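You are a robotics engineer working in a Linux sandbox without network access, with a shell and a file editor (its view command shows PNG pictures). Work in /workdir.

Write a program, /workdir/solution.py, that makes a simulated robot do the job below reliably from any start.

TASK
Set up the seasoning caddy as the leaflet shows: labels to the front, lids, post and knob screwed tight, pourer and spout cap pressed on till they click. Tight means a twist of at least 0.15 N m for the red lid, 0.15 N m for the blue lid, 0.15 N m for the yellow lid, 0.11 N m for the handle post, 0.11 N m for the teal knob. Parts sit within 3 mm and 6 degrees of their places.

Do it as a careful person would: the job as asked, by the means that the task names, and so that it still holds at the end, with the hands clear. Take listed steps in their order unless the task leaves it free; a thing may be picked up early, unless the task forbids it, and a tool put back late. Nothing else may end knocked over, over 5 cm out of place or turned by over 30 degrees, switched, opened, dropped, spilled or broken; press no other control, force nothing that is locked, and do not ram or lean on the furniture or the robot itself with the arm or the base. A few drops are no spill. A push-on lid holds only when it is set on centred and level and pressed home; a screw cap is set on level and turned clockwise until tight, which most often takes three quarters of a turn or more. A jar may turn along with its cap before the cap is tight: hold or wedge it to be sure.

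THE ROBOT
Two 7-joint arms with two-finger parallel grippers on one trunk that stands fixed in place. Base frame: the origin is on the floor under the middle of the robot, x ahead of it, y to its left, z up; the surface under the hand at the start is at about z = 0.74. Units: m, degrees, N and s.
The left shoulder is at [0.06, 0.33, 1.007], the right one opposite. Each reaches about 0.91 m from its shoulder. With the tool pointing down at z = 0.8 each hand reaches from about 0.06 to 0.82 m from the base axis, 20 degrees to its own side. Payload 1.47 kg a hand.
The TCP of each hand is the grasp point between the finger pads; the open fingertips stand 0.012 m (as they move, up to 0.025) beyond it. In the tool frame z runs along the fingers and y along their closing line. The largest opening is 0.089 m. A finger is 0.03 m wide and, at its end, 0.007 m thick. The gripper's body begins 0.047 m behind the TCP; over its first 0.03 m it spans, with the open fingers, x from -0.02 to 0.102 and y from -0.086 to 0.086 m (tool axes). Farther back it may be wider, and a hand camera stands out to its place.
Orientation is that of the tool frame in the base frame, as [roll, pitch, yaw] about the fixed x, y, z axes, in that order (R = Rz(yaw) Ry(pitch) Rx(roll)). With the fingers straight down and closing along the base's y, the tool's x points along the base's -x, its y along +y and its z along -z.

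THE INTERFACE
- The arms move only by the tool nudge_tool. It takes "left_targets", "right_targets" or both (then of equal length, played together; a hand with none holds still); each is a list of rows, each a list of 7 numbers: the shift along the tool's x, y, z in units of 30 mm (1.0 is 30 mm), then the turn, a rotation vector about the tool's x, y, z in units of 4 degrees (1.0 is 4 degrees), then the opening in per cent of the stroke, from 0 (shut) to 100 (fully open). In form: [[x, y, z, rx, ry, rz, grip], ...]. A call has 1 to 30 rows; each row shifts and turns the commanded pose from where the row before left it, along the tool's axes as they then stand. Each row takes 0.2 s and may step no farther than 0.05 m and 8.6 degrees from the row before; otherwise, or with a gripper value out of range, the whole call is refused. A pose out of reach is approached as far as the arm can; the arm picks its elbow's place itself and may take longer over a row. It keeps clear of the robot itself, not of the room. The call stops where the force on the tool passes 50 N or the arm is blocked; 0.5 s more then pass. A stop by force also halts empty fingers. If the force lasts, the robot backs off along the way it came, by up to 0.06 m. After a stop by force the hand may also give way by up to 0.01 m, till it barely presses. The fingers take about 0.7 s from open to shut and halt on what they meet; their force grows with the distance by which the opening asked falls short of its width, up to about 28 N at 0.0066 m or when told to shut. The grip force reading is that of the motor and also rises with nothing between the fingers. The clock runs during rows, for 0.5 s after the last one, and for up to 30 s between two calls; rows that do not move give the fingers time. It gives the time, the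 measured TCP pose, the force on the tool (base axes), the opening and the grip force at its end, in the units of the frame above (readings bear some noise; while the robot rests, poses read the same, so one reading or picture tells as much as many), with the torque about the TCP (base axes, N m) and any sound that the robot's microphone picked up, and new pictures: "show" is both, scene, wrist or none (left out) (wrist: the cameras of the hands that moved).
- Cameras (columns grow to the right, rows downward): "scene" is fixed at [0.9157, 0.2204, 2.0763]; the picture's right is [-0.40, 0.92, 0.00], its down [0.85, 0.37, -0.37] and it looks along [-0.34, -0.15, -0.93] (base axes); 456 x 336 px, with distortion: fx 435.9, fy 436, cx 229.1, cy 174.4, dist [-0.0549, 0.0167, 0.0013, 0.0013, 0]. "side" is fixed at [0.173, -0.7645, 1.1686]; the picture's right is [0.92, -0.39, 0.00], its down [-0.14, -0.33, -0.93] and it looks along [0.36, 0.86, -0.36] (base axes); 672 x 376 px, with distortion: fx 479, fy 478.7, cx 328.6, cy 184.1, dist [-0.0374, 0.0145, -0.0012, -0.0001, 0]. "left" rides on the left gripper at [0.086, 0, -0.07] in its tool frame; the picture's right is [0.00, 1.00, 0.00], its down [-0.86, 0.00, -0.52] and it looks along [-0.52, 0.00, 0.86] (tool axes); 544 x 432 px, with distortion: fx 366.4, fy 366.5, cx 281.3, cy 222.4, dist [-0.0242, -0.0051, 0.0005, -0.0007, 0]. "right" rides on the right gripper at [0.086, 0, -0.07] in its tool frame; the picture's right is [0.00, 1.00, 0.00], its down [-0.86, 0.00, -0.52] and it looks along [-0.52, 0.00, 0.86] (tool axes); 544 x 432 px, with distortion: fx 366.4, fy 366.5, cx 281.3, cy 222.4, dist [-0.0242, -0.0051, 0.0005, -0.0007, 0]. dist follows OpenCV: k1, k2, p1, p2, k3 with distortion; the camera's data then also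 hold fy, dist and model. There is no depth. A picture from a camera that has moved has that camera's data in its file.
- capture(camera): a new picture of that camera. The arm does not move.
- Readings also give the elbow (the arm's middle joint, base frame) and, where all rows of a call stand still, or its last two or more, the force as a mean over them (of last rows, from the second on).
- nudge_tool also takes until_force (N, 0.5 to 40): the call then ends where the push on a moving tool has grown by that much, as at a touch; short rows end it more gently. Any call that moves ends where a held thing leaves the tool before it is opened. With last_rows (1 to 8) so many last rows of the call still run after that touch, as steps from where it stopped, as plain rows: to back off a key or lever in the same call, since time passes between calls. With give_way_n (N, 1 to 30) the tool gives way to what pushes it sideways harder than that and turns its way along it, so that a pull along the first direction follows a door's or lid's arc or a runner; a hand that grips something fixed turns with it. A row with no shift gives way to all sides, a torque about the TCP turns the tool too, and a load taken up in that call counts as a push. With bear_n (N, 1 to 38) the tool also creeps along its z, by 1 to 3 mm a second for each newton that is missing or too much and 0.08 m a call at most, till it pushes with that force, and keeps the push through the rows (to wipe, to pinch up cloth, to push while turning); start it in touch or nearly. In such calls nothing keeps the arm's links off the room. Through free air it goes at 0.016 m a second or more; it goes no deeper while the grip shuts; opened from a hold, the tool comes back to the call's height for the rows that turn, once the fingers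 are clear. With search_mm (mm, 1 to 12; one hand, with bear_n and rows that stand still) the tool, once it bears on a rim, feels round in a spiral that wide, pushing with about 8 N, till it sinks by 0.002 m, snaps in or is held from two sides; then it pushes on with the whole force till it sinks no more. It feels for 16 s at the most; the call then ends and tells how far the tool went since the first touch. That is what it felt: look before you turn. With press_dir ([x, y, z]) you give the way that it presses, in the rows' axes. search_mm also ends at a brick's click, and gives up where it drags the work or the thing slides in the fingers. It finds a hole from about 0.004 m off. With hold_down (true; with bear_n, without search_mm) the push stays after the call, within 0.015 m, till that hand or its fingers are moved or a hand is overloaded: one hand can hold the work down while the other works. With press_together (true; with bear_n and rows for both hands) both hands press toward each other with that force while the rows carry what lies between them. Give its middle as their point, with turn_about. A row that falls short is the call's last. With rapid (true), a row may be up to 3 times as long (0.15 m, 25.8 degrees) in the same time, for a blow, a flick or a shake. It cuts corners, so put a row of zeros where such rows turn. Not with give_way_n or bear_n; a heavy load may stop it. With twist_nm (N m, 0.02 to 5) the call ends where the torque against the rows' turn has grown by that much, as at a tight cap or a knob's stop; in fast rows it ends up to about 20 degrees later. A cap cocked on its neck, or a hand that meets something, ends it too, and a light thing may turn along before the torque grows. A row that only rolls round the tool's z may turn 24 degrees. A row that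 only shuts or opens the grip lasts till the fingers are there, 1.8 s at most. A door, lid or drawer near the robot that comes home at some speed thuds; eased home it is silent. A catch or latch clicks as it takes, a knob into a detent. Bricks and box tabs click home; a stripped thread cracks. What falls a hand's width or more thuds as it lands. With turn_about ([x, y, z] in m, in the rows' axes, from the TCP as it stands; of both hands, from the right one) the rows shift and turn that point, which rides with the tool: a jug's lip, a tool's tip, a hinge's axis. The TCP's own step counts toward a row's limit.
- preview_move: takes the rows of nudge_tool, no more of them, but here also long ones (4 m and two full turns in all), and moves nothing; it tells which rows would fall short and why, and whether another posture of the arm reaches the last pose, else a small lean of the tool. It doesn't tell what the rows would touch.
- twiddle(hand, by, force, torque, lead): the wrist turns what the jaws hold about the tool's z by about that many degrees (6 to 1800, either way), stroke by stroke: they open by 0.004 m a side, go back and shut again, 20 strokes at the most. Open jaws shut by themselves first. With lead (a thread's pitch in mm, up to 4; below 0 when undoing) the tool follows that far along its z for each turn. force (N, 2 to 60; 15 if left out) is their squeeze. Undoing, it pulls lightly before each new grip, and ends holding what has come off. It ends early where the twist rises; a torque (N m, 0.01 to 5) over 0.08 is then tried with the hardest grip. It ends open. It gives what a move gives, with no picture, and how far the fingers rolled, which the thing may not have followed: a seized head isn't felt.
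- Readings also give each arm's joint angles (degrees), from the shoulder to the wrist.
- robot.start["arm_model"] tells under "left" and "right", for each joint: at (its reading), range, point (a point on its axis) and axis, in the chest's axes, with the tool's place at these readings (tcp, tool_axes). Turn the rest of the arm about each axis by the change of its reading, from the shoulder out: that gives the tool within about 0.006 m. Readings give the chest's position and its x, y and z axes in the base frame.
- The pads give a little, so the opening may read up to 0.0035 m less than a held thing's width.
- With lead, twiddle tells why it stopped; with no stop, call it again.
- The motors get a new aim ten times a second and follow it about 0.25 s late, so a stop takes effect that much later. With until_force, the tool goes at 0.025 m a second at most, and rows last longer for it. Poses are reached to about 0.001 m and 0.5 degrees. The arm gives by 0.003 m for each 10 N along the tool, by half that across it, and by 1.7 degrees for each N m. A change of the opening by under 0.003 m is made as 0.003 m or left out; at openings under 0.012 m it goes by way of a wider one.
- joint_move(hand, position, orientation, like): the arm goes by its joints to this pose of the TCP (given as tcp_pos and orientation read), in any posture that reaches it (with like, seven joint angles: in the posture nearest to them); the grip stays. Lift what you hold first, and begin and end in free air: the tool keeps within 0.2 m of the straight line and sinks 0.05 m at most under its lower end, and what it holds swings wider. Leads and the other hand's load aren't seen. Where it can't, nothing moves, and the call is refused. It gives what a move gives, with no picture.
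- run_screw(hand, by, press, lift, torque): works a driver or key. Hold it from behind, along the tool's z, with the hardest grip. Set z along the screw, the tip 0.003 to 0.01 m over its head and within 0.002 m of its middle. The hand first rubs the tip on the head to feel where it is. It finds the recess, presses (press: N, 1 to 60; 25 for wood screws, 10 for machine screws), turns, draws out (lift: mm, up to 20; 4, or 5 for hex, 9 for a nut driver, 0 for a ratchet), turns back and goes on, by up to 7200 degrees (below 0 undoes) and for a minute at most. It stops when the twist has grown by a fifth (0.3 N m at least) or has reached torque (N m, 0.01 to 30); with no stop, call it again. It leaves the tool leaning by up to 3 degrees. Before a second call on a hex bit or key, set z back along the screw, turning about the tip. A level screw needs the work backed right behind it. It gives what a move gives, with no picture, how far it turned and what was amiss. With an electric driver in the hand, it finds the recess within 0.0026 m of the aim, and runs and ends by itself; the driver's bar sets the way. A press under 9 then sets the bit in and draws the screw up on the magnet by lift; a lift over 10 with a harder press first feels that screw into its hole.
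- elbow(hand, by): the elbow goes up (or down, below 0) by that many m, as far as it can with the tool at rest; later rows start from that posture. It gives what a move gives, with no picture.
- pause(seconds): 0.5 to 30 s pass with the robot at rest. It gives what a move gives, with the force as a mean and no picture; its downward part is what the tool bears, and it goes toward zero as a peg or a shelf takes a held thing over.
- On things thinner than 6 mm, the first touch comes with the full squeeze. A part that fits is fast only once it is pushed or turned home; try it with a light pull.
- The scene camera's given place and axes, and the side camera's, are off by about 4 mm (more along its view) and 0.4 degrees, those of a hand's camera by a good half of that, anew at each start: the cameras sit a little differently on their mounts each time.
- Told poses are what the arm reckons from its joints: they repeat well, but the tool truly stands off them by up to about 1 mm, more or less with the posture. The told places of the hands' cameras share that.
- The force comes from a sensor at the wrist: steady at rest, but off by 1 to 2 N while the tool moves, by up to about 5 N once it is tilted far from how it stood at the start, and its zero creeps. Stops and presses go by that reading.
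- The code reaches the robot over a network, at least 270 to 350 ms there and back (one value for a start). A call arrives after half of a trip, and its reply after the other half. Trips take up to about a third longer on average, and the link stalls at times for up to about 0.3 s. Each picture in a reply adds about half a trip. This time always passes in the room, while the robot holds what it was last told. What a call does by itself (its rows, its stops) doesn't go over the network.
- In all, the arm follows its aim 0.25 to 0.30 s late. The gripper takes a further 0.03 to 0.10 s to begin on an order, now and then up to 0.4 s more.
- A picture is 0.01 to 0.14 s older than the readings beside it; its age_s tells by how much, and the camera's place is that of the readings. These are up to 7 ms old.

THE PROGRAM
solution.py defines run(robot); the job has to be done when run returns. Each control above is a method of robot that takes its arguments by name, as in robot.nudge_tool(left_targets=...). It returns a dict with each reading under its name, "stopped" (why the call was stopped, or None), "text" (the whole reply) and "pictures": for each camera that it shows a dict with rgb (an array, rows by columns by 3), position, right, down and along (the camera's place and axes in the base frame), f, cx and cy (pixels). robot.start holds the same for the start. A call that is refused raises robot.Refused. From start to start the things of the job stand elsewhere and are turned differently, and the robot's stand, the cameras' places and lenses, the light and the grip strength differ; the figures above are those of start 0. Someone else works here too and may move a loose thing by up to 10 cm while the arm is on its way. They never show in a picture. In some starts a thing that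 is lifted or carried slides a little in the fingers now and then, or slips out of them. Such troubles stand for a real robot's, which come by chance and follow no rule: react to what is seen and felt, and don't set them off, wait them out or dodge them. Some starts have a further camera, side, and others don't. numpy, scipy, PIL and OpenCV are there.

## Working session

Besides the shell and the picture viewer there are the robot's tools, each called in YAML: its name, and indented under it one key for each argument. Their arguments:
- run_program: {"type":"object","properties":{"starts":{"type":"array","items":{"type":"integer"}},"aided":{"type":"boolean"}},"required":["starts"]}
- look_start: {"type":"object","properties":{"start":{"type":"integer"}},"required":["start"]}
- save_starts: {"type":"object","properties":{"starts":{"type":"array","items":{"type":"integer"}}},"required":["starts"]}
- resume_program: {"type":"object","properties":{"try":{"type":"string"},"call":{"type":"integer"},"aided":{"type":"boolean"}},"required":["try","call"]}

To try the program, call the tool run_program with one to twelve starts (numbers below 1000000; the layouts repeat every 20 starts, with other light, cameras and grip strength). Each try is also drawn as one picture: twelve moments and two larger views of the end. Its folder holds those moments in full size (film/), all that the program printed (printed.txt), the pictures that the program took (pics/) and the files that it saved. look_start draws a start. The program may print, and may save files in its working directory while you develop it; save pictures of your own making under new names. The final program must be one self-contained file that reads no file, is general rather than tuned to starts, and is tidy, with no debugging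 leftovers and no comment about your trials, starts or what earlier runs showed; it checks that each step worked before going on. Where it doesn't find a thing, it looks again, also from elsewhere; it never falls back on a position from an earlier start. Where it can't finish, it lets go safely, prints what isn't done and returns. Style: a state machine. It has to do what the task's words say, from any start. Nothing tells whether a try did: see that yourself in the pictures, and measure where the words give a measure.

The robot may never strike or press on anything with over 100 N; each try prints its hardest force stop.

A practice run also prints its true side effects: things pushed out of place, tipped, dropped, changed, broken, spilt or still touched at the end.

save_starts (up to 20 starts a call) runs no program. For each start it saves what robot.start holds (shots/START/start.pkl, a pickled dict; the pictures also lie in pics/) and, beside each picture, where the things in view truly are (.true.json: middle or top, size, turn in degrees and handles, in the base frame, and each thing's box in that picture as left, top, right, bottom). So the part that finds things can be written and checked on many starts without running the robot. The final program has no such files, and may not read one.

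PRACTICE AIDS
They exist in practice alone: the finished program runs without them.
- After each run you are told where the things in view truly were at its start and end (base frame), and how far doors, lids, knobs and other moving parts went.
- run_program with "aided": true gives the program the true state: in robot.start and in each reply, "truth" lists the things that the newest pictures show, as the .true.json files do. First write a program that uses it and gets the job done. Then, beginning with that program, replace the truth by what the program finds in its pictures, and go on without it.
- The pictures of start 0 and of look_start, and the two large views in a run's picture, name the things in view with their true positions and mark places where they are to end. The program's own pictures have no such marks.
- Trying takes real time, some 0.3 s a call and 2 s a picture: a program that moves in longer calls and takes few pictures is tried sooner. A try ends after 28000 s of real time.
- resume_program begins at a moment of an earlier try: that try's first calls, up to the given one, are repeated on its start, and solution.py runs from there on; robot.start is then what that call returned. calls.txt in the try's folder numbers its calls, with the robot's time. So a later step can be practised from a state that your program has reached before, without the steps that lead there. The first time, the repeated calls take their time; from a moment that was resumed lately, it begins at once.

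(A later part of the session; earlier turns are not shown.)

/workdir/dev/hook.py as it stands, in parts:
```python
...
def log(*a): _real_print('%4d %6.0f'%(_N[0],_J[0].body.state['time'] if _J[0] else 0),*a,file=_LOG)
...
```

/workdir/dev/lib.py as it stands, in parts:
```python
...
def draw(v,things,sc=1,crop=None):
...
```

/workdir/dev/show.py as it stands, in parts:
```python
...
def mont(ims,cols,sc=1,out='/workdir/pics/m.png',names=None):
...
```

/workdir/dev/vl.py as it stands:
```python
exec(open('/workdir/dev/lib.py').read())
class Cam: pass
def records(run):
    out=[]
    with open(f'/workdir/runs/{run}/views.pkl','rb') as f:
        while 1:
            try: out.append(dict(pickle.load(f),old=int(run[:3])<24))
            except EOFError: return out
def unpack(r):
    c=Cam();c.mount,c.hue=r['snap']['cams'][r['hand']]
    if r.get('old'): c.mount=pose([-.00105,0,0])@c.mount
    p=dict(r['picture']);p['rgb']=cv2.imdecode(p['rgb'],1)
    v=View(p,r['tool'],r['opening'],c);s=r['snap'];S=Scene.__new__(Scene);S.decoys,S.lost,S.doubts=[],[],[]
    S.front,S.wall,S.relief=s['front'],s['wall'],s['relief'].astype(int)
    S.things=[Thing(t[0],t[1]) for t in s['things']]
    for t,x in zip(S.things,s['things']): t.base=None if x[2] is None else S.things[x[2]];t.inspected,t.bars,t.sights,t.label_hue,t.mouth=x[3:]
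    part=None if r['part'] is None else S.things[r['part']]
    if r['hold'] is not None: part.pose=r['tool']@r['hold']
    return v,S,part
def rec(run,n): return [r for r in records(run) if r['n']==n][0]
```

run_program:
  starts: [22,26,28,29,30,31,33,34,35,36,37,38]
  aided: true

```text
start 22: the program ran to its end; ended at 1482 s after 572 calls; force stops 0; side effects: none; picture: runs/025_start22/film.png
truly, at the start (base frame, m): bamboo caddy base middle [0.656, -0.044, 0.769], turned -91.0 degrees; garlic shaker middle [0.616, 0.2, 0.783], turned -138.0 degrees; sifter top middle [0.554, -0.01, 0.748], turned 88.0 degrees; salt shaker middle [0.518, 0.298, 0.783], turned -62.0 degrees; sifter top middle [0.352, -0.038, 0.748], turned -75.0 degrees; pepper shaker middle [0.445, 0.385, 0.783], turned 156.0 degrees; sifter top middle [0.542, 0.121, 0.748], turned 5.0 degrees; oyster sauce cruet middle [0.735, 0.331, 0.796], turned 48.0 degrees; teal spice spoon middle [0.481, -0.313, 0.802], turned -95.0 degrees; red lid middle [0.412, -0.04, 0.752], turned -90.0 degrees; blue lid middle [0.486, 0.005, 0.752], turned -118.0 degrees; yellow lid middle [0.466, 0.125, 0.752], turned -65.0 degrees; green pourer middle [0.517, -0.151, 0.759], turned 160.0 degrees; black spout cap middle [0.548, -0.069, 0.749], turned 10.0 degrees; handle post middle [0.626, -0.277, 0.811], turned -75.0 degrees; teal knob middle [0.45, -0.23, 0.757], turned -79.0 degrees
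truly, at the end (base frame, m): bamboo caddy base middle [0.656, -0.043, 0.769], turned -91.0 degrees; garlic shaker middle [0.658, 0.082, 0.793], turned -93.0 degrees; sifter top middle [0.657, 0.012, 0.836], turned 115.0 degrees; salt shaker middle [0.657, 0.012, 0.793], turned -93.0 degrees; sifter top middle [0.656, -0.099, 0.836], turned -53.0 degrees; pepper shaker middle [0.656, -0.098, 0.793], turned -93.0 degrees; sifter top middle [0.658, 0.082, 0.836], turned 33.0 degrees; oyster sauce cruet middle [0.654, -0.168, 0.806], turned -91.0 degrees; teal spice spoon middle [0.624, -0.042, 0.827], turned -91.0 degrees; red lid middle [0.658, 0.082, 0.836], turned 44.0 degrees; blue lid middle [0.657, 0.012, 0.836], turned 105.0 degrees; yellow lid middle [0.656, -0.098, 0.836], turned 68.0 degrees; green pourer middle [0.654, -0.168, 0.869], turned 158.0 degrees; black spout cap middle [0.654, -0.168, 0.885], turned -48.0 degrees; handle post middle [0.676, -0.044, 0.841], turned -16.0 degrees; teal knob middle [0.676, -0.044, 0.917], turned -178.0 degrees
Trouble in 'grasp': stopped in row 7 (right hand): the held thing left the tool; the commanded pose is now the measured one
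The caddy is set up.

start 26: the program ran to its end; ended at 1521 s after 588 calls; force stops 0; side effects: none; picture: runs/025_start26/film.png
truly, at the start (base frame, m): bamboo caddy base middle [0.637, 0.047, 0.769], turned -87.0 degrees; garlic shaker middle [0.485, 0.132, 0.783], turned 5.0 degrees; sifter top middle [0.528, -0.069, 0.748], turned -141.0 degrees; salt shaker middle [0.524, 0.295, 0.783], turned -177.0 degrees; sifter top middle [0.704, 0.284, 0.748], turned -172.0 degrees; pepper shaker middle [0.456, 0.233, 0.783], turned 3.0 degrees; sifter top middle [0.369, 0.206, 0.748], turned -112.0 degrees; oyster sauce cruet middle [0.697, 0.375, 0.796], turned 26.0 degrees; teal spice spoon middle [0.559, -0.352, 0.802], turned -76.0 degrees; red lid middle [0.453, -0.058, 0.752], turned 57.0 degrees; blue lid middle [0.43, 0.019, 0.752], turned -106.0 degrees; yellow lid middle [0.397, 0.122, 0.752], turned -153.0 degrees; green pourer middle [0.501, -0.197, 0.759], turned -80.0 degrees; black spout cap middle [0.407, -0.152, 0.751], turned -117.0 degrees; handle post middle [0.678, -0.254, 0.811], turned -120.0 degrees; teal knob middle [0.578, -0.224, 0.757], turned 24.0 degrees
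truly, at the end (base frame, m): bamboo caddy base middle [0.637, 0.048, 0.769], turned -87.0 degrees; garlic shaker middle [0.631, 0.173, 0.793], turned -89.0 degrees; sifter top middle [0.64, -0.007, 0.836], turned -170.0 degrees; salt shaker middle [0.634, 0.103, 0.793], turned -89.0 degrees; sifter top middle [0.631, 0.173, 0.836], turned -173.0 degrees; pepper shaker middle [0.64, -0.007, 0.793], turned -89.0 degrees; sifter top middle [0.635, 0.102, 0.836], turned -176.0 degrees; oyster sauce cruet middle [0.644, -0.076, 0.806], turned -87.0 degrees; teal spice spoon middle [0.604, 0.045, 0.827], turned -87.0 degrees; red lid middle [0.631, 0.173, 0.836], turned -137.0 degrees; blue lid middle [0.634, 0.103, 0.836], turned 91.0 degrees; yellow lid middle [0.64, -0.007, 0.836], turned 75.0 degrees; green pourer middle [0.644, -0.076, 0.869], turned -48.0 degrees; black spout cap middle [0.644, -0.076, 0.885], turned -55.0 degrees; handle post middle [0.657, 0.049, 0.841], turned -27.0 degrees; teal knob middle [0.657, 0.049, 0.917], turned 120.0 degrees
The caddy is set up.

start 28: the program ran to its end; ended at 522 s after 243 calls; force stops 0; side effects: none; picture: runs/025_start28/film.png
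truly, at the start (base frame, m): bamboo caddy base middle [0.482, 0.093, 0.769], turned -98.0 degrees; garlic shaker middle [0.333, 0.46, 0.783], turned -110.0 degrees; sifter top middle [0.334, -0.023, 0.748], turned 90.0 degrees; salt shaker middle [0.515, 0.474, 0.783], turned 122.0 degrees; sifter top middle [0.517, -0.276, 0.748], turned -85.0 degrees; pepper shaker middle [0.375, 0.382, 0.783], turned 163.0 degrees; sifter top middle [0.464, -0.187, 0.748], turned 78.0 degrees; oyster sauce cruet middle [0.5, 0.323, 0.796], turned 18.0 degrees; teal spice spoon middle [0.324, -0.307, 0.802], turned -120.0 degrees; red lid middle [0.342, 0.11, 0.752], turned -66.0 degrees; blue lid middle [0.274, 0.017, 0.752], turned -81.0 degrees; yellow lid middle [0.352, 0.194, 0.752], turned -89.0 degrees; green pourer middle [0.355, -0.128, 0.759], turned -105.0 degrees; black spout cap middle [0.378, -0.208, 0.751], turned -126.0 degrees; handle post middle [0.54, -0.224, 0.811], turned -109.0 degrees; teal knob middle [0.296, -0.199, 0.757], turned -90.0 degrees
truly, at the end (base frame, m): bamboo caddy base middle [0.482, 0.093, 0.769], turned -98.0 degrees; garlic shaker middle [0.5, 0.216, 0.793], turned -98.0 degrees; sifter top middle [0.476, 0.039, 0.836], turned 112.0 degrees; salt shaker middle [0.489, 0.147, 0.793], turned -98.0 degrees; sifter top middle [0.517, -0.276, 0.748], turned -85.0 degrees; pepper shaker middle [0.475, 0.039, 0.793], turned -98.0 degrees; sifter top middle [0.396, 0.099, 0.749], turned 88.0 degrees; oyster sauce cruet middle [0.465, -0.031, 0.806], turned -99.0 degrees; teal spice spoon middle [0.324, -0.307, 0.802], turned -120.0 degrees; red lid middle [0.331, 0.108, 0.752], turned -64.0 degrees; blue lid middle [0.274, 0.017,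 0.752], turned -81.0 degrees; yellow lid middle [0.352, 0.194, 0.752], turned -89.0 degrees; green pourer middle [0.355, -0.128, 0.759], turned -105.0 degrees; black spout cap middle [0.378, -0.208, 0.751], turned -126.0 degrees; handle post middle [0.54, -0.224, 0.811], turned -109.0 degrees; teal knob middle [0.296, -0.199, 0.757], turned -90.0 degrees
Trouble in 'seat': the sifter doesn't go into the salt
Trouble in 'recover': stopped in row 2 (right hand): the held thing left the tool; the commanded pose is now the measured one
f kind == "cap" else (0,), views, self.without(), low, high,
        ^^^^^^^^^^^^^^^^^^^^^^^^^^^^^^^^^^^^^^^^^^^^^^^^^^^^^^^^^^^^^^^^^^^^^^^^^^^^^^^^^^^^^^^^^^^^^^^^^^^^^^^^^^
        sought.count(kind) + 2)]
        ^^^^^^^^^^^^^^^^^^^^^^^
  File "solution.py", line 792, in sightings
    for likely, T in likely_places(kind, resting(kind, lean), views, others, low, high, count):
                     ~~~~~~~~~~~~~^^^^^^^^^^^^^^^^^^^^^^^^^^^^^^^^^^^^^^^^^^^^^^^^^^^^^^^^^^^^
  File "solution.py", line 728, in likely_places
    scores.append(score[margin:-margin, margin:-margin] / len(layers))
                  ~~~~~^^^^^^^^^^^^^^^^^^^^^^^^^^^^^^^^
TypeError: 'float' object is not subscriptable

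start 29: the program ran to its end; ended at 209 s after 112 calls; force stops 0; side effects: none; picture: runs/025_start29/film.png
truly, at the start (base frame, m): bamboo caddy base middle [0.483, 0.079, 0.769], turned -78.0 degrees; garlic shaker middle [0.257, 0.34, 0.783], turned -12.0 degrees; sifter top middle [0.245, 0.444, 0.748], turned -163.0 degrees; salt shaker middle [0.528, 0.48, 0.783], turned 68.0 degrees; sifter top middle [0.335, 0.058, 0.748], turned -83.0 degrees; pepper shaker middle [0.279, 0.258, 0.783], turned -141.0 degrees; sifter top middle [0.257, -0.199, 0.748], turned -169.0 degrees; oyster sauce cruet middle [0.357, 0.333, 0.796], turned 164.0 degrees; teal spice spoon middle [0.338, -0.278, 0.802], turned -75.0 degrees; red lid middle [0.274, -0.028, 0.752], turned -96.0 degrees; blue lid middle [0.264, 0.036, 0.752], turned -84.0 degrees; yellow lid middle [0.33, 0.18, 0.752], turned 161.0 degrees; green pourer middle [0.359, -0.05, 0.759], turned -112.0 degrees; black spout cap middle [0.294, -0.111, 0.749], turned 83.0 degrees; handle post middle [0.505, -0.191, 0.811], turned -72.0 degrees; teal knob middle [0.347, -0.168, 0.757], turned 30.0 degrees
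truly, at the end (base frame, m): bamboo caddy base middle [0.483, 0.079, 0.769], turned -78.0 degrees; garlic shaker middle [0.257, 0.34, 0.783], turned -12.0 degrees; sifter top middle [0.245, 0.444, 0.748], turned -163.0 degrees; salt shaker middle [0.528, 0.48, 0.783], turned 68.0 degrees; sifter top middle [0.335, 0.058, 0.748], turned -83.0 degrees; pepper shaker middle [0.279, 0.258, 0.783], turned -141.0 degrees; sifter top middle [0.257, -0.199, 0.748], turned -169.0 degrees; oyster sauce cruet middle [0.357, 0.333, 0.796], turned 164.0 degrees; teal spice spoon middle [0.338, -0.278, 0.802], turned -75.0 degrees; red lid middle [0.274, -0.028, 0.752], turned -96.0 degrees; blue lid middle [0.264, 0.036, 0.752], turned -84.0 degrees; yellow lid middle [0.33, 0.18, 0.752], turned 161.0 degrees; green pourer middle [0.359, -0.05, 0.759], turned -112.0 degrees; black spout cap middle [0.294, -0.111, 0.749], turned 83.0 degrees; handle post middle [0.505, -0.191, 0.811], turned -72.0 degrees; teal knob middle [0.347, -0.168, 0.757], turned 30.0 degrees
Trouble in 'inspect': the hand fell short of its aim
Trouble in 'approach': the right arm has no clear way back
Trouble in 'approach': the right arm has no clear way back
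Trouble in 'approach': the right arm has no clear way back
Trouble in 'inspect': the right arm has no clear way back
Trouble in 'approach': the right arm has no clear way back
Trouble in 'approach': the right arm has no clear way back
Trouble in 'approach': the right arm has no clear way back
Trouble in 'inspect': the right arm has no clear way back
Trouble in 'approach': the right arm has no clear way back
Trouble in 'approach': the right arm has no clear way back
Trouble in 'approach': the right arm has no clear way back
Trouble in 'inspect': the right arm has no clear way back
Trouble in 'approach': the right arm has no clear way back
Trouble in 'approach': the right arm has no clear way back
Trouble in 'approach': the right arm has no clear way back
Trouble in 'inspect': the right arm has no clear way back
Trouble in 'recover': the hand fell short of its aim
Trouble in 'recover': the hand fell short of its aim
Trouble in 'recover': the hand fell short of its aim
Trouble in 'recover': the hand fell short of its aim
Trouble in 'recover': the hand fell short of its aim
Trouble in 'recover': the hand fell short of its aim
Trouble in 'recover': the hand fell short of its aim
Trouble in 'recover': the hand fell short of its aim
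The right hand stays where it is: the right arm has no clear way back
Not done: garlic on the caddy, cruet on the caddy, salt on the caddy, pepper on the caddy, sifter on the garlic, sifter on the salt, sifter on the pepper, red lid on the garlic, blue lid on the salt, yellow lid on the pepper, pourer on the cruet, cap on the pourer, post on the caddy, knob on the post, spoon on the caddy.

start 30: the program ran to its end; ended at 2409 s after 1042 calls; force stops 0; side effects: none; picture: runs/025_start30/film.png
truly, at the start (base frame, m): bamboo caddy base middle [0.465, 0.088, 0.769], turned 81.0 degrees; garlic shaker middle [0.585, 0.378, 0.783], turned -30.0 degrees; sifter top middle [0.475, 0.332, 0.748], turned 129.0 degrees; salt shaker middle [0.25, 0.233, 0.783], turned 56.0 degrees; sifter top middle [0.447, -0.161, 0.748], turned 137.0 degrees; pepper shaker middle [0.329, 0.223, 0.783], turned -82.0 degrees; sifter top middle [0.627, -0.18, 0.748], turned 100.0 degrees; oyster sauce cruet middle [0.293, 0.394, 0.796], turned -174.0 degrees; teal spice spoon middle [0.29, -0.299, 0.802], turned -111.0 degrees; red lid middle [0.266, -0.079, 0.752], turned -104.0 degrees; blue lid middle [0.292, 0.063, 0.752], turned 66.0 degrees; yellow lid middle [0.249, 0.157, 0.752], turned -162.0 degrees; green pourer middle [0.344, -0.071, 0.759], turned -118.0 degrees; black spout cap middle [0.284, -0.134, 0.751], turned -120.0 degrees; handle post middle [0.539, -0.158, 0.811], turned -61.0 degrees; teal knob middle [0.444, -0.247, 0.757], turned 147.0 degrees
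truly, at the end (base frame, m): bamboo caddy base middle [0.464, 0.088, 0.769], turned 82.0 degrees; garlic shaker middle [0.446, -0.036, 0.793], turned 79.0 degrees; sifter top middle [0.472, 0.142, 0.836], turned 86.0 degrees; salt shaker middle [0.456, 0.033, 0.793], turned 79.0 degrees; sifter top middle [0.446, -0.036, 0.836], turned 157.0 degrees; pepper shaker middle [0.473, 0.142, 0.793], turned 79.0 degrees; sifter top middle [0.457, 0.033, 0.836], turned 149.0 degrees; oyster sauce cruet middle [0.483, 0.212, 0.806], turned 81.0 degrees; teal spice spoon middle [0.503, 0.109, 0.775], turned -96.0 degrees; red lid middle [0.446, -0.036, 0.836], turned 22.0 degrees; blue lid middle [0.456, 0.033, 0.836], turned -108.0 degrees; yellow lid middle [0.473, 0.142, 0.836], turned -8.0 degrees; green pourer middle [0.483, 0.212, 0.869], turned 25.0 degrees; black spout cap middle [0.483, 0.212, 0.885], turned 22.0 degrees; handle post middle [0.445, 0.091, 0.841], turned -39.0 degrees; teal knob middle [0.445, 0.091, 0.917], turned -131.0 degrees
Trouble in 'check': the spoon isn't on the caddy
Not done: spoon on the caddy.

start 31: the program ran to its end; ended at 1353 s after 483 calls; force stops 0; side effects: none; picture: runs/025_start31/film.png
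truly, at the start (base frame, m): bamboo caddy base middle [0.499, 0.015, 0.769], turned -104.0 degrees; garlic shaker middle [0.475, 0.398, 0.783], turned -143.0 degrees; sifter top middle [0.26, 0.422, 0.748], turned -11.0 degrees; salt shaker middle [0.398, 0.238, 0.783], turned -14.0 degrees; sifter top middle [0.227, 0.108, 0.748], turned 106.0 degrees; pepper shaker middle [0.292, 0.32, 0.783], turned 42.0 degrees; sifter top middle [0.472, 0.265, 0.748], turned -163.0 degrees; oyster sauce cruet middle [0.33, 0.436, 0.796], turned -83.0 degrees; teal spice spoon middle [0.365, -0.342, 0.802], turned -74.0 degrees; red lid middle [0.294, -0.005, 0.752], turned -116.0 degrees; blue lid middle [0.31, 0.069, 0.752], turned -93.0 degrees; yellow lid middle [0.307, 0.155, 0.752], turned 73.0 degrees; green pourer middle [0.345, -0.112, 0.759], turned -163.0 degrees; black spout cap middle [0.256, -0.086, 0.749], turned 83.0 degrees; handle post middle [0.556, -0.202, 0.811], turned -77.0 degrees; teal knob middle [0.465, -0.22, 0.757], turned 81.0 degrees
truly, at the end (base frame, m): bamboo caddy base middle [0.499, 0.015, 0.769], turned -104.0 degrees; garlic shaker middle [0.529, 0.137, 0.793], turned -106.0 degrees; salt shaker middle [0.512, 0.069, 0.793], turned -106.0 degrees; sifter top middle [0.512, 0.068, 0.836], turned 90.0 degrees; pepper shaker middle [0.485, -0.038, 0.793], turned -106.0 degrees; sifter top middle [0.529, 0.137, 0.836], turned 179.0 degrees; oyster sauce cruet middle [0.469, -0.106, 0.806], turned -104.0 degrees; teal spice spoon middle [0.467, 0.024, 0.827], turned -104.0 degrees; red lid middle [0.529, 0.137, 0.836], turned 33.0 degrees; blue lid middle [0.512, 0.069, 0.836], turned 90.0 degrees; yellow lid middle [0.485, -0.038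, 0.836], turned -137.0 degrees; green pourer middle [0.469, -0.106, 0.869], turned -148.0 degrees; black spout cap middle [0.469, -0.106, 0.885], turned -46.0 degrees; handle post middle [0.518, 0.01, 0.841], turned -61.0 degrees; teal knob middle [0.518, 0.01, 0.917], turned 68.0 degrees; white bearing middle [0.27, -0.515, 0.755], turned -90.0 degrees
The caddy is set up.

start 33: the program ran to its end; ended at 1366 s after 490 calls; force stops 0; side effects: none; picture: runs/025_start33/film.png
truly, at the start (base frame, m): bamboo caddy base middle [0.468, 0.091, 0.769], turned -84.0 degrees; garlic shaker middle [0.247, 0.299, 0.783], turned 107.0 degrees; sifter top middle [0.318, 0.266, 0.748], turned -47.0 degrees; salt shaker middle [0.519, 0.461, 0.783], turned -12.0 degrees; sifter top middle [0.351, -0.142, 0.748], turned -98.0 degrees; pepper shaker middle [0.354, 0.475, 0.783], turned 15.0 degrees; sifter top middle [0.337, 0.01, 0.748], turned -104.0 degrees; oyster sauce cruet middle [0.31, 0.392, 0.796], turned -33.0 degrees; teal spice spoon middle [0.365, -0.304, 0.802], turned -123.0 degrees; red lid middle [0.247, -0.026, 0.752], turned -24.0 degrees; blue lid middle [0.269, 0.056, 0.752], turned -104.0 degrees; yellow lid middle [0.308, 0.167, 0.752], turned 89.0 degrees; green pourer middle [0.333, -0.078, 0.759], turned 6.0 degrees; black spout cap middle [0.264, -0.159, 0.751], turned -87.0 degrees; handle post middle [0.526, -0.225, 0.811], turned -75.0 degrees; teal knob middle [0.443, -0.18, 0.757], turned -109.0 degrees
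truly, at the end (base frame, m): bamboo caddy base middle [0.468, 0.091, 0.769], turned -84.0 degrees; garlic shaker middle [0.455, 0.215, 0.793], turned -86.0 degrees; sifter top middle [0.456, 0.216, 0.836], turned -42.0 degrees; salt shaker middle [0.463, 0.146, 0.793], turned -86.0 degrees; sifter top middle [0.463, 0.145, 0.836], turned -66.0 degrees; pepper shaker middle [0.474, 0.036, 0.793], turned -86.0 degrees; sifter top middle [0.474, 0.036, 0.836], turned -72.0 degrees; oyster sauce cruet middle [0.482, -0.033, 0.806], turned -84.0 degrees; teal spice spoon middle [0.435, 0.087, 0.827], turned -84.0 degrees; red lid middle [0.455, 0.215, 0.836], turned -124.0 degrees; blue lid middle [0.463, 0.146, 0.836], turned 67.0 degrees; yellow lid middle [0.474, 0.036, 0.836], turned -102.0 degrees; green pourer middle [0.482, -0.033, 0.869], turned -19.0 degrees; black spout cap middle [0.482, -0.033, 0.885], turned -112.0 degrees; handle post middle [0.488, 0.093, 0.841], turned -69.0 degrees; teal knob middle [0.488, 0.093, 0.917], turned -43.0 degrees
The caddy is set up.

start 34: the program ran to its end; ended at 2198 s after 933 calls; force stops 0; side effects: none; picture: runs/025_start34/film.png
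truly, at the start (base frame, m): bamboo caddy base middle [0.491, 0.021, 0.769], turned -104.0 degrees; garlic shaker middle [0.275, 0.491, 0.783], turned 47.0 degrees; sifter top middle [0.434, 0.229, 0.748], turned 109.0 degrees; salt shaker middle [0.45, 0.356, 0.783], turned -20.0 degrees; sifter top middle [0.318, -0.017, 0.748], turned -149.0 degrees; pepper shaker middle [0.358, 0.286, 0.783], turned -104.0 degrees; sifter top middle [0.332, 0.132, 0.748], turned 48.0 degrees; oyster sauce cruet middle [0.27, 0.298, 0.796], turned -155.0 degrees; teal spice spoon middle [0.374, -0.307, 0.802], turned -73.0 degrees; red lid middle [0.343, 0.057, 0.752], turned 99.0 degrees; blue lid middle [0.248, 0.04, 0.752], turned -72.0 degrees; yellow lid middle [0.264, 0.206, 0.752], turned -79.0 degrees; green pourer middle [0.352, -0.09, 0.759], turned -94.0 degrees; black spout cap middle [0.244, -0.083, 0.749], turned 145.0 degrees; handle post middle [0.521, -0.23, 0.811], turned -91.0 degrees; teal knob middle [0.333, -0.156, 0.757], turned -91.0 degrees
truly, at the end (base frame, m): bamboo caddy base middle [0.491, 0.021, 0.769], turned -104.0 degrees; garlic shaker middle [0.521, 0.142, 0.793], turned -106.0 degrees; sifter top middle [0.521, 0.142, 0.836], turned 92.0 degrees; salt shaker middle [0.504, 0.074, 0.793], turned -106.0 degrees; sifter top middle [0.478, -0.033, 0.836], turned -163.0 degrees; pepper shaker middle [0.478, -0.033, 0.793], turned -106.0 degrees; sifter top middle [0.504, 0.074, 0.836], turned 32.0 degrees; oyster sauce cruet middle [0.463, -0.1, 0.806], turned -104.0 degrees; teal spice spoon middle [0.463, 0.065, 0.776], turned -144.0 degrees; red lid middle [0.521, 0.142, 0.836], turned -49.0 degrees; blue lid middle [0.504, 0.074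, 0.836], turned 138.0 degrees; yellow lid middle [0.478, -0.033, 0.836], turned 104.0 degrees; green pourer middle [0.463, -0.1, 0.869], turned -110.0 degrees; black spout cap middle [0.463, -0.1, 0.885], turned -14.0 degrees; handle post middle [0.511, 0.016, 0.841], turned -45.0 degrees; teal knob middle [0.511, 0.016, 0.917], turned -105.0 degrees
Trouble in 'seat': the spoon doesn't go into the caddy
Trouble in 'check': the spoon isn't on the caddy
Not done: spoon on the caddy.

start 35: the program ran to its end; ended at 1443 s after 522 calls; force stops 0; side effects: none; picture: runs/025_start35/film.png
truly, at the start (base frame, m): bamboo caddy base middle [0.535, 0.051, 0.769], turned -94.0 degrees; garlic shaker middle [0.565, 0.309, 0.783], turned -168.0 degrees; sifter top middle [0.416, 0.429, 0.748], turned 125.0 degrees; salt shaker middle [0.409, 0.264, 0.783], turned 160.0 degrees; sifter top middle [0.51, -0.177, 0.748], turned 169.0 degrees; pepper shaker middle [0.482, 0.326, 0.783], turned 91.0 degrees; sifter top middle [0.327, 0.138, 0.748], turned 116.0 degrees; oyster sauce cruet middle [0.588, 0.417, 0.796], turned 21.0 degrees; teal spice spoon middle [0.465, -0.341, 0.802], turned -72.0 degrees; red lid middle [0.331, -0.094, 0.752], turned -158.0 degrees; blue lid middle [0.405, 0.105, 0.752], turned -174.0 degrees; yellow lid middle [0.323, 0.028, 0.752], turned -92.0 degrees; green pourer middle [0.401, -0.109, 0.759], turned 60.0 degrees; black spout cap middle [0.334, -0.03, 0.751], turned -127.0 degrees; handle post middle [0.507, -0.245, 0.811], turned -114.0 degrees; teal knob middle [0.31, -0.225, 0.757], turned -101.0 degrees
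truly, at the end (base frame, m): bamboo caddy base middle [0.535, 0.051, 0.769], turned -94.0 degrees; garlic shaker middle [0.543, 0.176, 0.793], turned -96.0 degrees; sifter top middle [0.543, 0.175, 0.836], turned 173.0 degrees; salt shaker middle [0.539, 0.106, 0.793], turned -96.0 degrees; sifter top middle [0.531, -0.004, 0.836], turned -167.0 degrees; pepper shaker middle [0.532, -0.004, 0.793], turned -6.0 degrees; sifter top middle [0.538, 0.106, 0.836], turned 80.0 degrees; oyster sauce cruet middle [0.528, -0.073, 0.806], turned -94.0 degrees; teal spice spoon middle [0.502, 0.053, 0.827], turned -93.0 degrees; red lid middle [0.543, 0.176, 0.836], turned 3.0 degrees; blue lid middle [0.539, 0.106, 0.836], turned -13.0 degrees; yellow lid middle [0.532, -0.004, 0.836], turned 68.0 degrees; green pourer middle [0.528, -0.073, 0.869], turned 27.0 degrees; black spout cap middle [0.528, -0.073, 0.885], turned -164.0 degrees; handle post middle [0.555, 0.05, 0.841], turned -88.0 degrees; teal knob middle [0.555, 0.05, 0.917], turned 16.0 degrees
The caddy is set up.

start 36: the program ran to its end; ended at 1304 s after 467 calls; force stops 0; side effects: none; picture: runs/025_start36/film.png
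truly, at the start (base frame, m): bamboo caddy base middle [0.493, -0.033, 0.769], turned 80.0 degrees; garlic shaker middle [0.561, 0.361, 0.783], turned 30.0 degrees; sifter top middle [0.396, 0.292, 0.748], turned 36.0 degrees; salt shaker middle [0.25, 0.229, 0.783], turned 108.0 degrees; sifter top middle [0.366, 0.062, 0.748], turned 173.0 degrees; pepper shaker middle [0.429, 0.374, 0.783], turned -142.0 degrees; sifter top middle [0.413, 0.198, 0.748], turned -100.0 degrees; oyster sauce cruet middle [0.533, 0.245, 0.796], turned 175.0 degrees; teal spice spoon middle [0.388, -0.347, 0.802], turned -129.0 degrees; red lid middle [0.339, -0.016, 0.752], turned -98.0 degrees; blue lid middle [0.326, 0.133, 0.752], turned -73.0 degrees; yellow lid middle [0.273, 0.057, 0.752], turned 157.0 degrees; green pourer middle [0.343, -0.112, 0.759], turned -119.0 degrees; black spout cap middle [0.399, -0.256, 0.751], turned -54.0 degrees; handle post middle [0.47, -0.25, 0.811], turned -78.0 degrees; teal knob middle [0.307, -0.216, 0.757], turned -59.0 degrees
truly, at the end (base frame, m): bamboo caddy base middle [0.493, -0.033, 0.769], turned 80.0 degrees; garlic shaker middle [0.471, -0.156, 0.793], turned 78.0 degrees; sifter top middle [0.471, -0.156, 0.836], turned -36.0 degrees; salt shaker middle [0.483, -0.087, 0.793], turned 78.0 degrees; sifter top middle [0.502, 0.021, 0.836], turned -171.0 degrees; pepper shaker middle [0.502, 0.021, 0.793], turned 78.0 degrees; sifter top middle [0.483, -0.088, 0.836], turned -173.0 degrees; oyster sauce cruet middle [0.515, 0.089, 0.806], turned 80.0 degrees; teal spice spoon middle [0.525, -0.038, 0.827], turned 80.0 degrees; red lid middle [0.471, -0.156, 0.836], turned 28.0 degrees; blue lid middle [0.483, -0.087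, 0.836], turned 20.0 degrees; yellow lid middle [0.502, 0.021, 0.836], turned 12.0 degrees; green pourer middle [0.515, 0.089, 0.869], turned -70.0 degrees; black spout cap middle [0.515, 0.089, 0.885], turned -63.0 degrees; handle post middle [0.473, -0.03, 0.841], turned -117.0 degrees; teal knob middle [0.473, -0.03, 0.917], turned -69.0 degrees
Trouble in 'approach': no clear way to the pepper
The caddy is set up.

start 37: the program ran to its end; ended at 1784 s after 780 calls; force stops 0; side effects: none; picture: runs/025_start37/film.png
truly, at the start (base frame, m): bamboo caddy base middle [0.647, 0.008, 0.769], turned -80.0 degrees; garlic shaker middle [0.452, 0.193, 0.783], turned -31.0 degrees; sifter top middle [0.413, -0.191, 0.748], turned 60.0 degrees; salt shaker middle [0.407, 0.454, 0.783], turned -28.0 degrees; sifter top middle [0.504, 0.096, 0.748], turned 80.0 degrees; pepper shaker middle [0.428, 0.359, 0.783], turned -134.0 degrees; sifter top middle [0.628, -0.351, 0.748], turned 13.0 degrees; oyster sauce cruet middle [0.58, 0.255, 0.796], turned 30.0 degrees; teal spice spoon middle [0.44, -0.364, 0.802], turned -128.0 degrees; red lid middle [0.509, -0.018, 0.752], turned -57.0 degrees; blue lid middle [0.43, -0.008, 0.752], turned -108.0 degrees; yellow lid middle [0.438, 0.096, 0.752], turned -86.0 degrees; green pourer middle [0.516, -0.129, 0.759], turned -108.0 degrees; black spout cap middle [0.459, -0.096, 0.749], turned 107.0 degrees; handle post middle [0.564, -0.195, 0.811], turned -116.0 degrees; teal knob middle [0.48, -0.269, 0.757], turned -118.0 degrees
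truly, at the end (base frame, m): bamboo caddy base middle [0.648, 0.008, 0.769], turned -80.0 degrees; garlic shaker middle [0.627, 0.131, 0.793], turned -80.0 degrees; sifter top middle [0.657, -0.046, 0.836], turned 68.0 degrees; salt shaker middle [0.639, 0.062, 0.793], turned -81.0 degrees; sifter top middle [0.639, 0.062, 0.836], turned 37.0 degrees; pepper shaker middle [0.657, -0.046, 0.793], turned -80.0 degrees; sifter top middle [0.627, 0.131, 0.836], turned 52.0 degrees; oyster sauce cruet middle [0.669, -0.115, 0.806], turned -80.0 degrees; teal spice spoon middle [0.44, -0.364, 0.802], turned -128.0 degrees; red lid middle [0.627, 0.131, 0.836], turned 118.0 degrees; blue lid middle [0.639, 0.062, 0.836], turned 97.0 degrees; yellow lid middle [0.657, -0.046, 0.836], turned 91.0 degrees; green pourer middle [0.669, -0.115, 0.869], turned -69.0 degrees; black spout cap middle [0.669, -0.115, 0.885], turned -94.0 degrees; handle post middle [0.399, -0.048, 0.752], turned 0.0 degrees; teal knob middle [0.48, -0.269, 0.757], turned -118.0 degrees
Trouble in 'grasp': stopped in row 8 (left hand): the held thing left the tool; the commanded pose is now the measured one
Trouble in 'seat': the sifter doesn't go into the garlic
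Trouble in 'seat': the sifter doesn't go into the garlic
Trouble in 'seat': the cap doesn't go into the pourer
Trouble in 'seat': the cap doesn't go into the pourer
Trouble in 'seat': the post doesn't go into the caddy
Trouble in 'seat': the post doesn't go into the caddy
Trouble in 'grasp': the fingers don't have the post by its width
Trouble in 'grasp': the fingers don't have the post by its width
Trouble in 'grasp': the fingers don't have the post by its width
Trouble in 'grasp': the fingers don't have the post by its width
Trouble in 'grasp': the fingers don't have the post by its width
Trouble in 'grasp': the fingers don't have the post by its width
Trouble in 'grasp': stopped in row 3 (right hand): the held thing left the tool; the commanded pose is now the measured one
Not done: post on the caddy, knob on the post, spoon on the caddy.

start 38: the program ran to its end; ended at 1898 s after 731 calls; force stops 0; side effects: none; picture: runs/025_start38/film.png
truly, at the start (base frame, m): bamboo caddy base middle [0.586, 0.172, 0.769], turned -71.0 degrees; garlic shaker middle [0.427, 0.31, 0.783], turned 74.0 degrees; sifter top middle [0.459, -0.23, 0.748], turned 67.0 degrees; salt shaker middle [0.438, 0.494, 0.783], turned -3.0 degrees; sifter top middle [0.44, 0.079, 0.748], turned 52.0 degrees; pepper shaker middle [0.476, 0.417, 0.783], turned 177.0 degrees; sifter top middle [0.537, -0.167, 0.748], turned -27.0 degrees; oyster sauce cruet middle [0.68, 0.441, 0.796], turned 52.0 degrees; teal spice spoon middle [0.363, -0.25, 0.802], turned -98.0 degrees; red lid middle [0.343, 0.026, 0.752], turned -77.0 degrees; blue lid middle [0.377, 0.136, 0.752], turned -93.0 degrees; yellow lid middle [0.385, 0.21, 0.752], turned 151.0 degrees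; green pourer middle [0.452, -0.048, 0.759], turned 12.0 degrees; black spout cap middle [0.39, -0.1, 0.749], turned 178.0 degrees; handle post middle [0.613, -0.063, 0.811], turned -91.0 degrees; teal knob middle [0.533, -0.046, 0.757], turned 154.0 degrees
truly, at the end (base frame, m): bamboo caddy base middle [0.582, 0.171, 0.769], turned -73.0 degrees; garlic shaker middle [0.545, 0.291, 0.793], turned -75.0 degrees; sifter top middle [0.545, 0.29, 0.836], turned 176.0 degrees; salt shaker middle [0.566, 0.224, 0.793], turned -75.0 degrees; sifter top middle [0.599, 0.119, 0.836], turned 64.0 degrees; pepper shaker middle [0.599, 0.119, 0.793], turned -75.0 degrees; sifter top middle [0.566, 0.224, 0.836], turned -13.0 degrees; oyster sauce cruet middle [0.62, 0.052, 0.806], turned -73.0 degrees; teal spice spoon middle [0.551, 0.162, 0.827], turned -73.0 degrees; red lid middle [0.545, 0.291, 0.836], turned 134.0 degrees; blue lid middle [0.566, 0.224, 0.836], turned 90.0 degrees; yellow lid middle [0.599, 0.119, 0.836], turned 2.0 degrees; green pourer middle [0.62, 0.052, 0.869], turned 62.0 degrees; black spout cap middle [0.62, 0.052, 0.885], turned 62.0 degrees; handle post middle [0.602, 0.177, 0.841], turned -104.0 degrees; teal knob middle [0.602, 0.177, 0.917], turned 170.0 degrees
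Trouble in 'seat': the cruet doesn't go into the caddy
Trouble in 'seat': the cruet doesn't go into the caddy
Trouble in 'grasp': stopped in row 8 (left hand): the held thing left the tool; the commanded pose is now the measured one
Trouble in 'seat': the cap doesn't go into the pourer
Trouble in 'seat': the cap doesn't go into the pourer
The caddy is set up.
```

```bash
cd /workdir
cat > dev/lg.sh <<'E'
#!/bin/bash
# lg.sh RUN FROM TO [grep-v pattern]
awk -v a=$2 -v b=$3 '$1>=a && $1<=b' /workdir/runs/$1/log.txt | grep -v "${4:-XXXX}" | sed -E 's/stopped in row ([0-9]+) \((left|right) hand\)/row \1/; s/the force on the tool changed by as muc/touch/; s/nudge_tool //; s/ tilt 0.0\/0.0//; s/ dyaw -?0.0$//; s/  +/ /g; s/ \[\] / /; s/ Mz .*//' | cut -c1-150
E
chmod +x dev/lg.sh; grep -n "seat spoon" runs/025_start3[04]/log.txt | cut -c1-120; dev/lg.sh 025_start30 $(grep -m1 "grasp spoon" runs/025_start30/log.txt | awk '{print $1, $1+16}'); echo; dev/lg.sh 025_start34 $(grep -m1 "grasp spoon" runs/025_start34/log.txt | awk '{print $1, $1+30}')
```

```text
runs/025_start30/log.txt:343: 490   1347 seat spoon right tilt 0 yaw 171 q [  38.   27.    6.   85.   -3.   68. -126.]
runs/025_start30/log.txt:347: 494   1353 seat spoon right tilt 8 yaw 171 q [  40.   31.    2.   77.    5.   77. -131.]
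runs/025_start34/log.txt:347: 488   1317 seat spoon right tilt 10 yaw -13 q [ 47.  10.  -2. 110. -10.  55.  64.]
runs/025_start34/log.txt:366: 506   1396 seat spoon right tilt 10 yaw -13 q [ 48.  10.  -2. 111. -10.  55.  64.]
 484 1334 {'until_force': 4.0} z 0.8605 op 0.0452 F [0. 0. 0.]
 484 1334 grasp spoon right
 487 1339 carry spoon right
 490 1347 seat spoon right tilt 0 yaw 171 q [ 38. 27. 6. 85. -3. 68. -126.]
 491 1348 hold off 18.2 x -18.5 z 118.0 err [ 9.7 -1.4 -2.8] tilt 7.7/0.0 dyaw -0.3
 491 1348 refit caddy 0.71 shown 0.15 moved [0.7 0.2] err [ 0.5 0.6 -0.3] dyaw -0.3
 491 1348 carry spoon right
 494 1353 seat spoon right tilt 8 yaw 171 q [ 40. 31. 2. 77. 5. 77. -131.]
 495 1354 hold off 0.0 x -18.5 z 118.0 err [ 9.4 -1.6 -4.2] tilt 0.2/8.0 dyaw -0.4
 495 1354 refit caddy 0.75 shown 0.25 moved [ 0. -0.6] err [ 0.5 0. -0.3] dyaw -0.3
 497 1362 {'until_force': 5} z 0.8853 op 0.0275 F [0. 0. 0.]
 499 1364 check spoon right

 481 1302 {'until_force': 4.0} z 0.8613 op 0.0460 F [-1. -1. 0.]
 481 1302 grasp spoon right
 484 1308 carry spoon right
 487 1316 MISS [-0.3 -1. -0.6]
 488 1317 seat spoon right tilt 10 yaw -13 q [ 47. 10. -2. 110. -10. 55. 64.]
 489 1318 hold off 0.0 x -17.4 z 115.4 err [-0.8 -1.9 -0.2] tilt 0.2/3.0 dyaw -1.6
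 489 1318 refit caddy 0.74 shown 0.38 moved [-1.8 -0.8] err [-0.6 -0.2 -0.3] dyaw 0.4
 491 1323 {'until_force': 5} row 11: the force on the tool changed by as mu z 0.9140 op 0.0276 F [-0. -1. 2.]
 492 1324 {'bear_n': 7} z 0.9141 op 0.0276 F [-1. -2. 7.]
 493 1342 {'bear_n': 10, 'search_mm': 5} z 0.9116 op 0.0276 F [-0. 1. 8.]
 494 1343 {'bear_n': 7} z 0.9116 op 0.0276 F [0. 0. 7.]
 495 1360 {'bear_n': 10, 'search_mm': 5} z 0.9073 op 0.0272 F [0. 1. 6.]
 496 1362 {'bear_n': 7} z 0.9072 op 0.0272 F [-0. 1. 7.]
 497 1379 {'bear_n': 10, 'search_mm': 5} z 0.9038 op 0.0272 F [-0. -0. 8.]
 498 1380 hold off 0.0 x -17.4 z 115.4 err [ 3.8 -7. -10.1] tilt 0.4/11.0 dyaw -5.8
 498 1380 PRINT Trouble in 'seat': the spoon doesn't go into the caddy
 498 1380 recover spoon right
 500 1384 MISS [-1.1 -0.8 -5.6]
 501 1385 choose spoon right
 501 1385 carry spoon right
 502 1389 MISS [-1.1 0.8 0.3]
 504 1392 joint_move {} ['miss 8'] z 1.0105 op 0.0272 F [-0. -0. 0.]
 505 1395 MISS [-1.1 0.9 0.6]
 506 1396 seat spoon right tilt 10 yaw -13 q [ 48. 10. -2. 111. -10. 55. 64.]
 507 1398 hold off 0.0 x -17.4 z 115.4 err [ 4. -8. -9.6] tilt 0.2/11.0 dyaw -6.3
 507 1398 refit caddy 0.77 shown 0.40 moved [0.3 0.4] err [-0.2 0.2 -0.3] dyaw 0.4
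 509 1405 {'until_force': 5} z 0.8831 op 0.0272 F [-1. -1. 0.]
 511 1408 check spoon right
```

```bash
cd /workdir; export OMP_NUM_THREADS=1 OPENBLAS_NUM_THREADS=1; python3 - <<'P'
exec(open('/workdir/dev/vl.py').read())
ims=[]
for run,n in (('025_start30',486),('025_start30',491),('025_start34',489),('025_start34',507)):
    r=rec(run,n);v,S,part=unpack(r)
    ims.append(draw(v,[part],2)[180:760,400:720])
mont(ims,4)
P
```

```text
(no output)
```

View /workdir/pics/m.png

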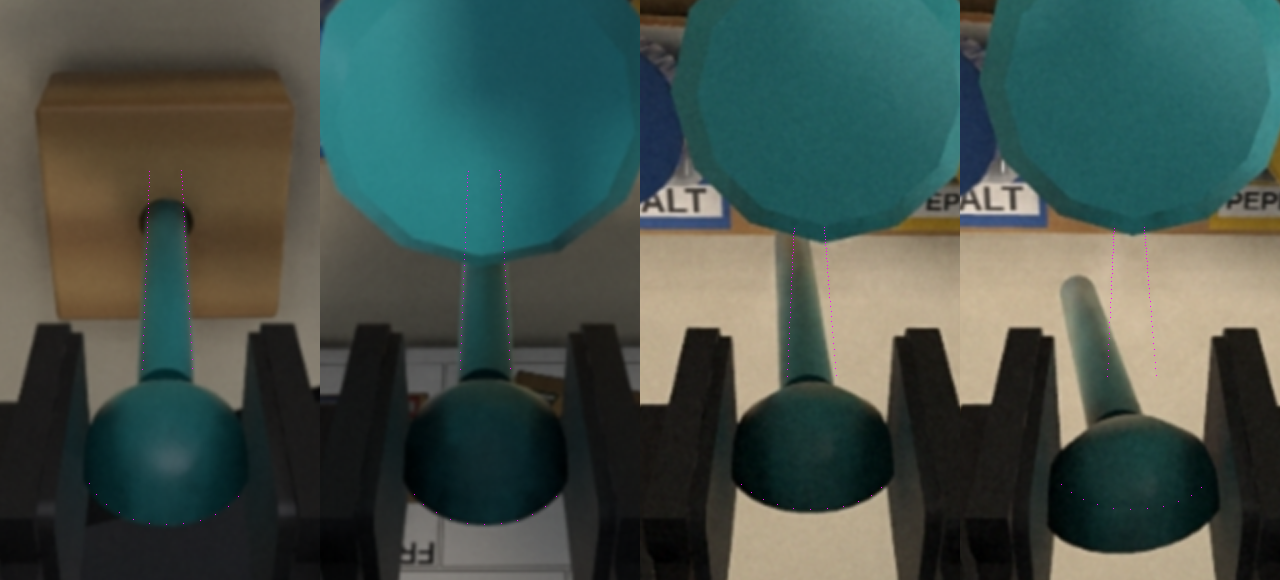

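```bash
cd /workdir; n=$(grep -m1 "sifter doesn't go" runs/025_start28/log.txt | awk '{print $1}'); dev/lg.sh 025_start28 $((n-17)) $((n+4)) "refit [^s]"; echo == 37; n=$(grep -m1 "sifter doesn't go" runs/025_start37/log.txt | awk '{print $1}'); dev/lg.sh 025_start37 $((n-12)) $((n+12)) "refit [^sg]"; echo; n=$(grep -m1 "post doesn't go" runs/025_start37/log.txt | awk '{print $1}'); dev/lg.sh 025_start37 $((n-12)) $((n+22)) "refit [^pc]"; grep -h -B3 "left the tool" runs/025_start{22,37,38}/log.txt | grep "grasp [a-z]* \|nudge" | cut -c1-150
```

```text
 205 438 refit sifter 0.75 shown 0.49 moved [0.7 0.9] err [ 0.1 -0.3 0.5]
 207 442 refit sifter 0.71 shown 0.46 moved [-0.5 0.6] err [-0.4 0.4 0.5]
 207 442 refit sifter 0.71 shown 0.46 moved [-0. 0.] err [-0.4 0.4 0.5]
 209 447 {'until_force': 4.0} z 0.7744 op 0.0520 F [-0. -0. 0.]
 209 447 grasp sifter right
 212 452 carry sifter right
 215 458 seat sifter right tilt 0 yaw 51 q [47. 37. 1. 76. -1. 67. -3.]
 216 459 hold off 0.0 x -0.5 z 34.6 err [-1.5 0.7 -0. ] tilt 0.3/0.0
 216 459 refit salt 0.58 shown 0.44 moved [-0.2 -0.5] err [-1. 0.1 -0.3]
 218 464 {'until_force': 5} row 13: the force on the tool changed by as mu z 0.8689 op 0.0331 F [-0. -0. 1.]
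 219 465 {'bear_n': 7} z 0.8687 op 0.0331 F [-2. -1. 8.]
 220 482 {'bear_n': 10, 'search_mm': 5} z 0.8692 op 0.0328 F [3. 0. 8.]
 221 484 hold off 0.0 x -0.5 z 34.6 err [-1.1 1.1 5.2] tilt 1.5/4.0
 221 484 PRINT Trouble in 'seat': the sifter doesn't go into the salt
 221 484 recover sifter right
 223 487 MISS [-2.6 -1. -6.6]
 224 488 {} row 2: the held thing left the tool; the comma z 0.9469 op 0.0000 F [ 0. -0. -0.]
 224 488 PRINT Trouble in 'recover': row 2: the held thing left the tool; the commanded pose is now the measured one
 224 488 recover sifter right
== 37
 217 455 {'until_force': 4.0} z 0.7747 op 0.0524 F [ 0. -0. 0.]
 217 455 grasp sifter left
 220 459 carry sifter left
 223 465 seat sifter left tilt 0 yaw -139 q [ 20. 28. -1. 89. 1. 62. -120.]
 224 466 hold off 0.0 x -0.1 z 35.1 err [-0.5 0.2 3.2] tilt 0.1/5.0
 224 466 refit garlic 0.63 shown 0.43 moved [-1. -0.5] err [-0.6 -0.4 -0.3] dyaw 0.8
 226 471 {'until_force': 5} row 13: touch z 0.8680 op 0.0327 F [0. 0. 1.]
 227 473 {'bear_n': 7} z 0.8679 op 0.0327 F [-1. 0. 7.]
 228 490 {'bear_n': 10, 'search_mm': 5} z 0.8685 op 0.0327 F [-0. 2. 8.]
 229 491 hold off 0.0 x -0.1 z 35.1 err [-0.4 0.1 3.8] tilt 0.8/5.0
 229 491 PRINT Trouble in 'seat': the sifter doesn't go into the garlic
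 229 491 recover sifter left
 231 495 MISS [-1.3 -0.5 -5. ]
 232 496 choose sifter left
 232 496 carry sifter left
 235 500 seat sifter left tilt 0 yaw -139 q [ 21. 28. -2. 90. 1. 62. -120.]
 236 502 hold off 0.0 x -0.1 z 35.1 err [-0.3 0.3 3.3] tilt 0.3/6.0
 236 502 refit garlic 0.63 shown 0.44 moved [-0.4 0.4] err [-0. -0.1 -0.3] dyaw 0.9
 238 507 {'until_force': 5} row 13: touch z 0.8681 op 0.0327 F [0. 0. 0.]
 239 509 {'bear_n': 7} z 0.8681 op 0.0327 F [-1. 0. 8.]
 240 526 {'bear_n': 10, 'search_mm': 5} z 0.8690 op 0.0327 F [5. 1. 7.]
 241 527 hold off 0.0 x -0.1 z 35.1 err [-0.6 -0.4 3.5] tilt 1.2/5.0
 241 527 PRINT Trouble in 'seat': the sifter doesn't go into the garlic
 241 527 recover sifter left

 581 1343 {'until_force': 4.0} z 0.8553 op 0.0441 F [ 1. 1. -0.]
 581 1343 grasp post right
 584 1348 carry post right
 587 1355 seat post right tilt 0 yaw 160 q [ 31. 54. -4. 42. 3. 83. -132.]
 588 1356 hold off 0.0 x 1.3 z 115.3 err [-0.1 -0.4 23.4] tilt 0.1/0.0
 588 1356 refit caddy 0.68 shown 0.49 moved [1.3 0.2] err [-0.1 -0.9 -0.3] dyaw -0.1
 590 1360 {'until_force': 5} row 6: touch z 0.9122 op 0.0243 F [-0. 0. 0.]
 591 1362 {'bear_n': 7} z 0.9122 op 0.0243 F [-1. 0. 6.]
 592 1367 {'bear_n': 10, 'search_mm': 5} row 3: it sank and bears again, or is held fro z 0.9123 op 0.0243 F [ 5. 3. -1.]
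 593 1368 hold off 0.0 x 1.3 z 115.3 err [ 0.2 -0.3 23. ] tilt 1.0/0.0
 593 1368 PRINT Trouble in 'seat': the post doesn't go into the caddy
 593 1368 recover post right
 595 1372 choose post right
 595 1372 carry post right
 598 1379 seat post right tilt 0 yaw 160 q [ 27. 55. 5. 41. -4. 84. -129.]
 599 1380 hold off 0.0 x 1.3 z 115.3 err [-0.7 -1.2 23. ] tilt 0.1/1.0
 599 1380 refit caddy 0.69 shown 0.48 moved [ 0.5 -0.2] err [-0.7 -1.1 -0.3] dyaw -0.3
 601 1384 {'until_force': 5} row 6: touch z 0.9124 op 0.0243 F [1. 1. 0.]
 602 1386 {'bear_n': 7} z 0.9124 op 0.0243 F [-1. 2. 7.]
 603 1393 {'bear_n': 10, 'search_mm': 5} row 3: it sank and bears again, or is held fro z 0.9122 op 0.0243 F [-4. -1. 1.]
 604 1394 hold off 0.0 x 1.3 z 115.3 err [-0.7 -0.3 22.9] tilt 0.7/0.0
 604 1394 PRINT Trouble in 'seat': the post doesn't go into the caddy
 604 1394 recover post right
 606 1397 choose post right
 606 1397 carry post right
 609 1403 set_down post right tilt 0 yaw -170 q [ 41. 10. -1. 119. 0. 51. -150.]
 610 1404 hold off 0.0 x 1.3 z 115.3 err [-10.8 -4.5 22.4] tilt 0.3/13.0
 611 1406 {'until_force': 4.0} row 4: touch z 0.8780 op 0.0247 F [0. 0. 0.]
 614 1410 refit caddy 0.76 shown 0.25 moved [-0.3 -1. ] err [-1. -2.1 -0.3] dyaw -0.2
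 614 1410 choose post right
 614 1410 inspect post right
 462   1041     nudge_tool {'until_force': 4.0}  [] z 0.8553 op 0.0444 F [ 0.  1. -0.] Mz -0.01
 462   1041 grasp post right
 465   1046     nudge_tool {} stopped in row 7 (right hand): the held thing left the tool; the comma [] z 0.9111 op 0.0073 F [ 0.  0. -1.] Mz 0.00
  86    177     nudge_tool {'until_force': 4.0}  [] z 0.8163 op 0.0642 F [ 0. -0.  0.] Mz 0.01
  86    177 grasp cruet left
  89    183     nudge_tool {} stopped in row 8 (left hand): the held thing left the tool; the comman [] z 0.8856 op 0.0000 F [0. 0. 0.] Mz -0.01
 759   1744     nudge_tool {'until_force': 4.0}  [] z 0.7690 op 0.0426 F [0. 1. 0.] Mz 0.10
 759   1744 grasp post right
 762   1748     nudge_tool {} stopped in row 3 (right hand): the held thing left the tool; the comma [] z 0.7892 op 0.0000 F [ 0.  1. -0.] Mz 0.09
 229    519     nudge_tool {'until_force': 4.0}  [] z 0.8129 op 0.0640 F [-0.  0. -0.] Mz 0.03
 229    519 grasp cruet left
 232    525     nudge_tool {} stopped in row 8 (left hand): the held thing left the tool; the comman [] z 0.8837 op 0.0088 F [-1.  0. -0.] Mz 0.01
```

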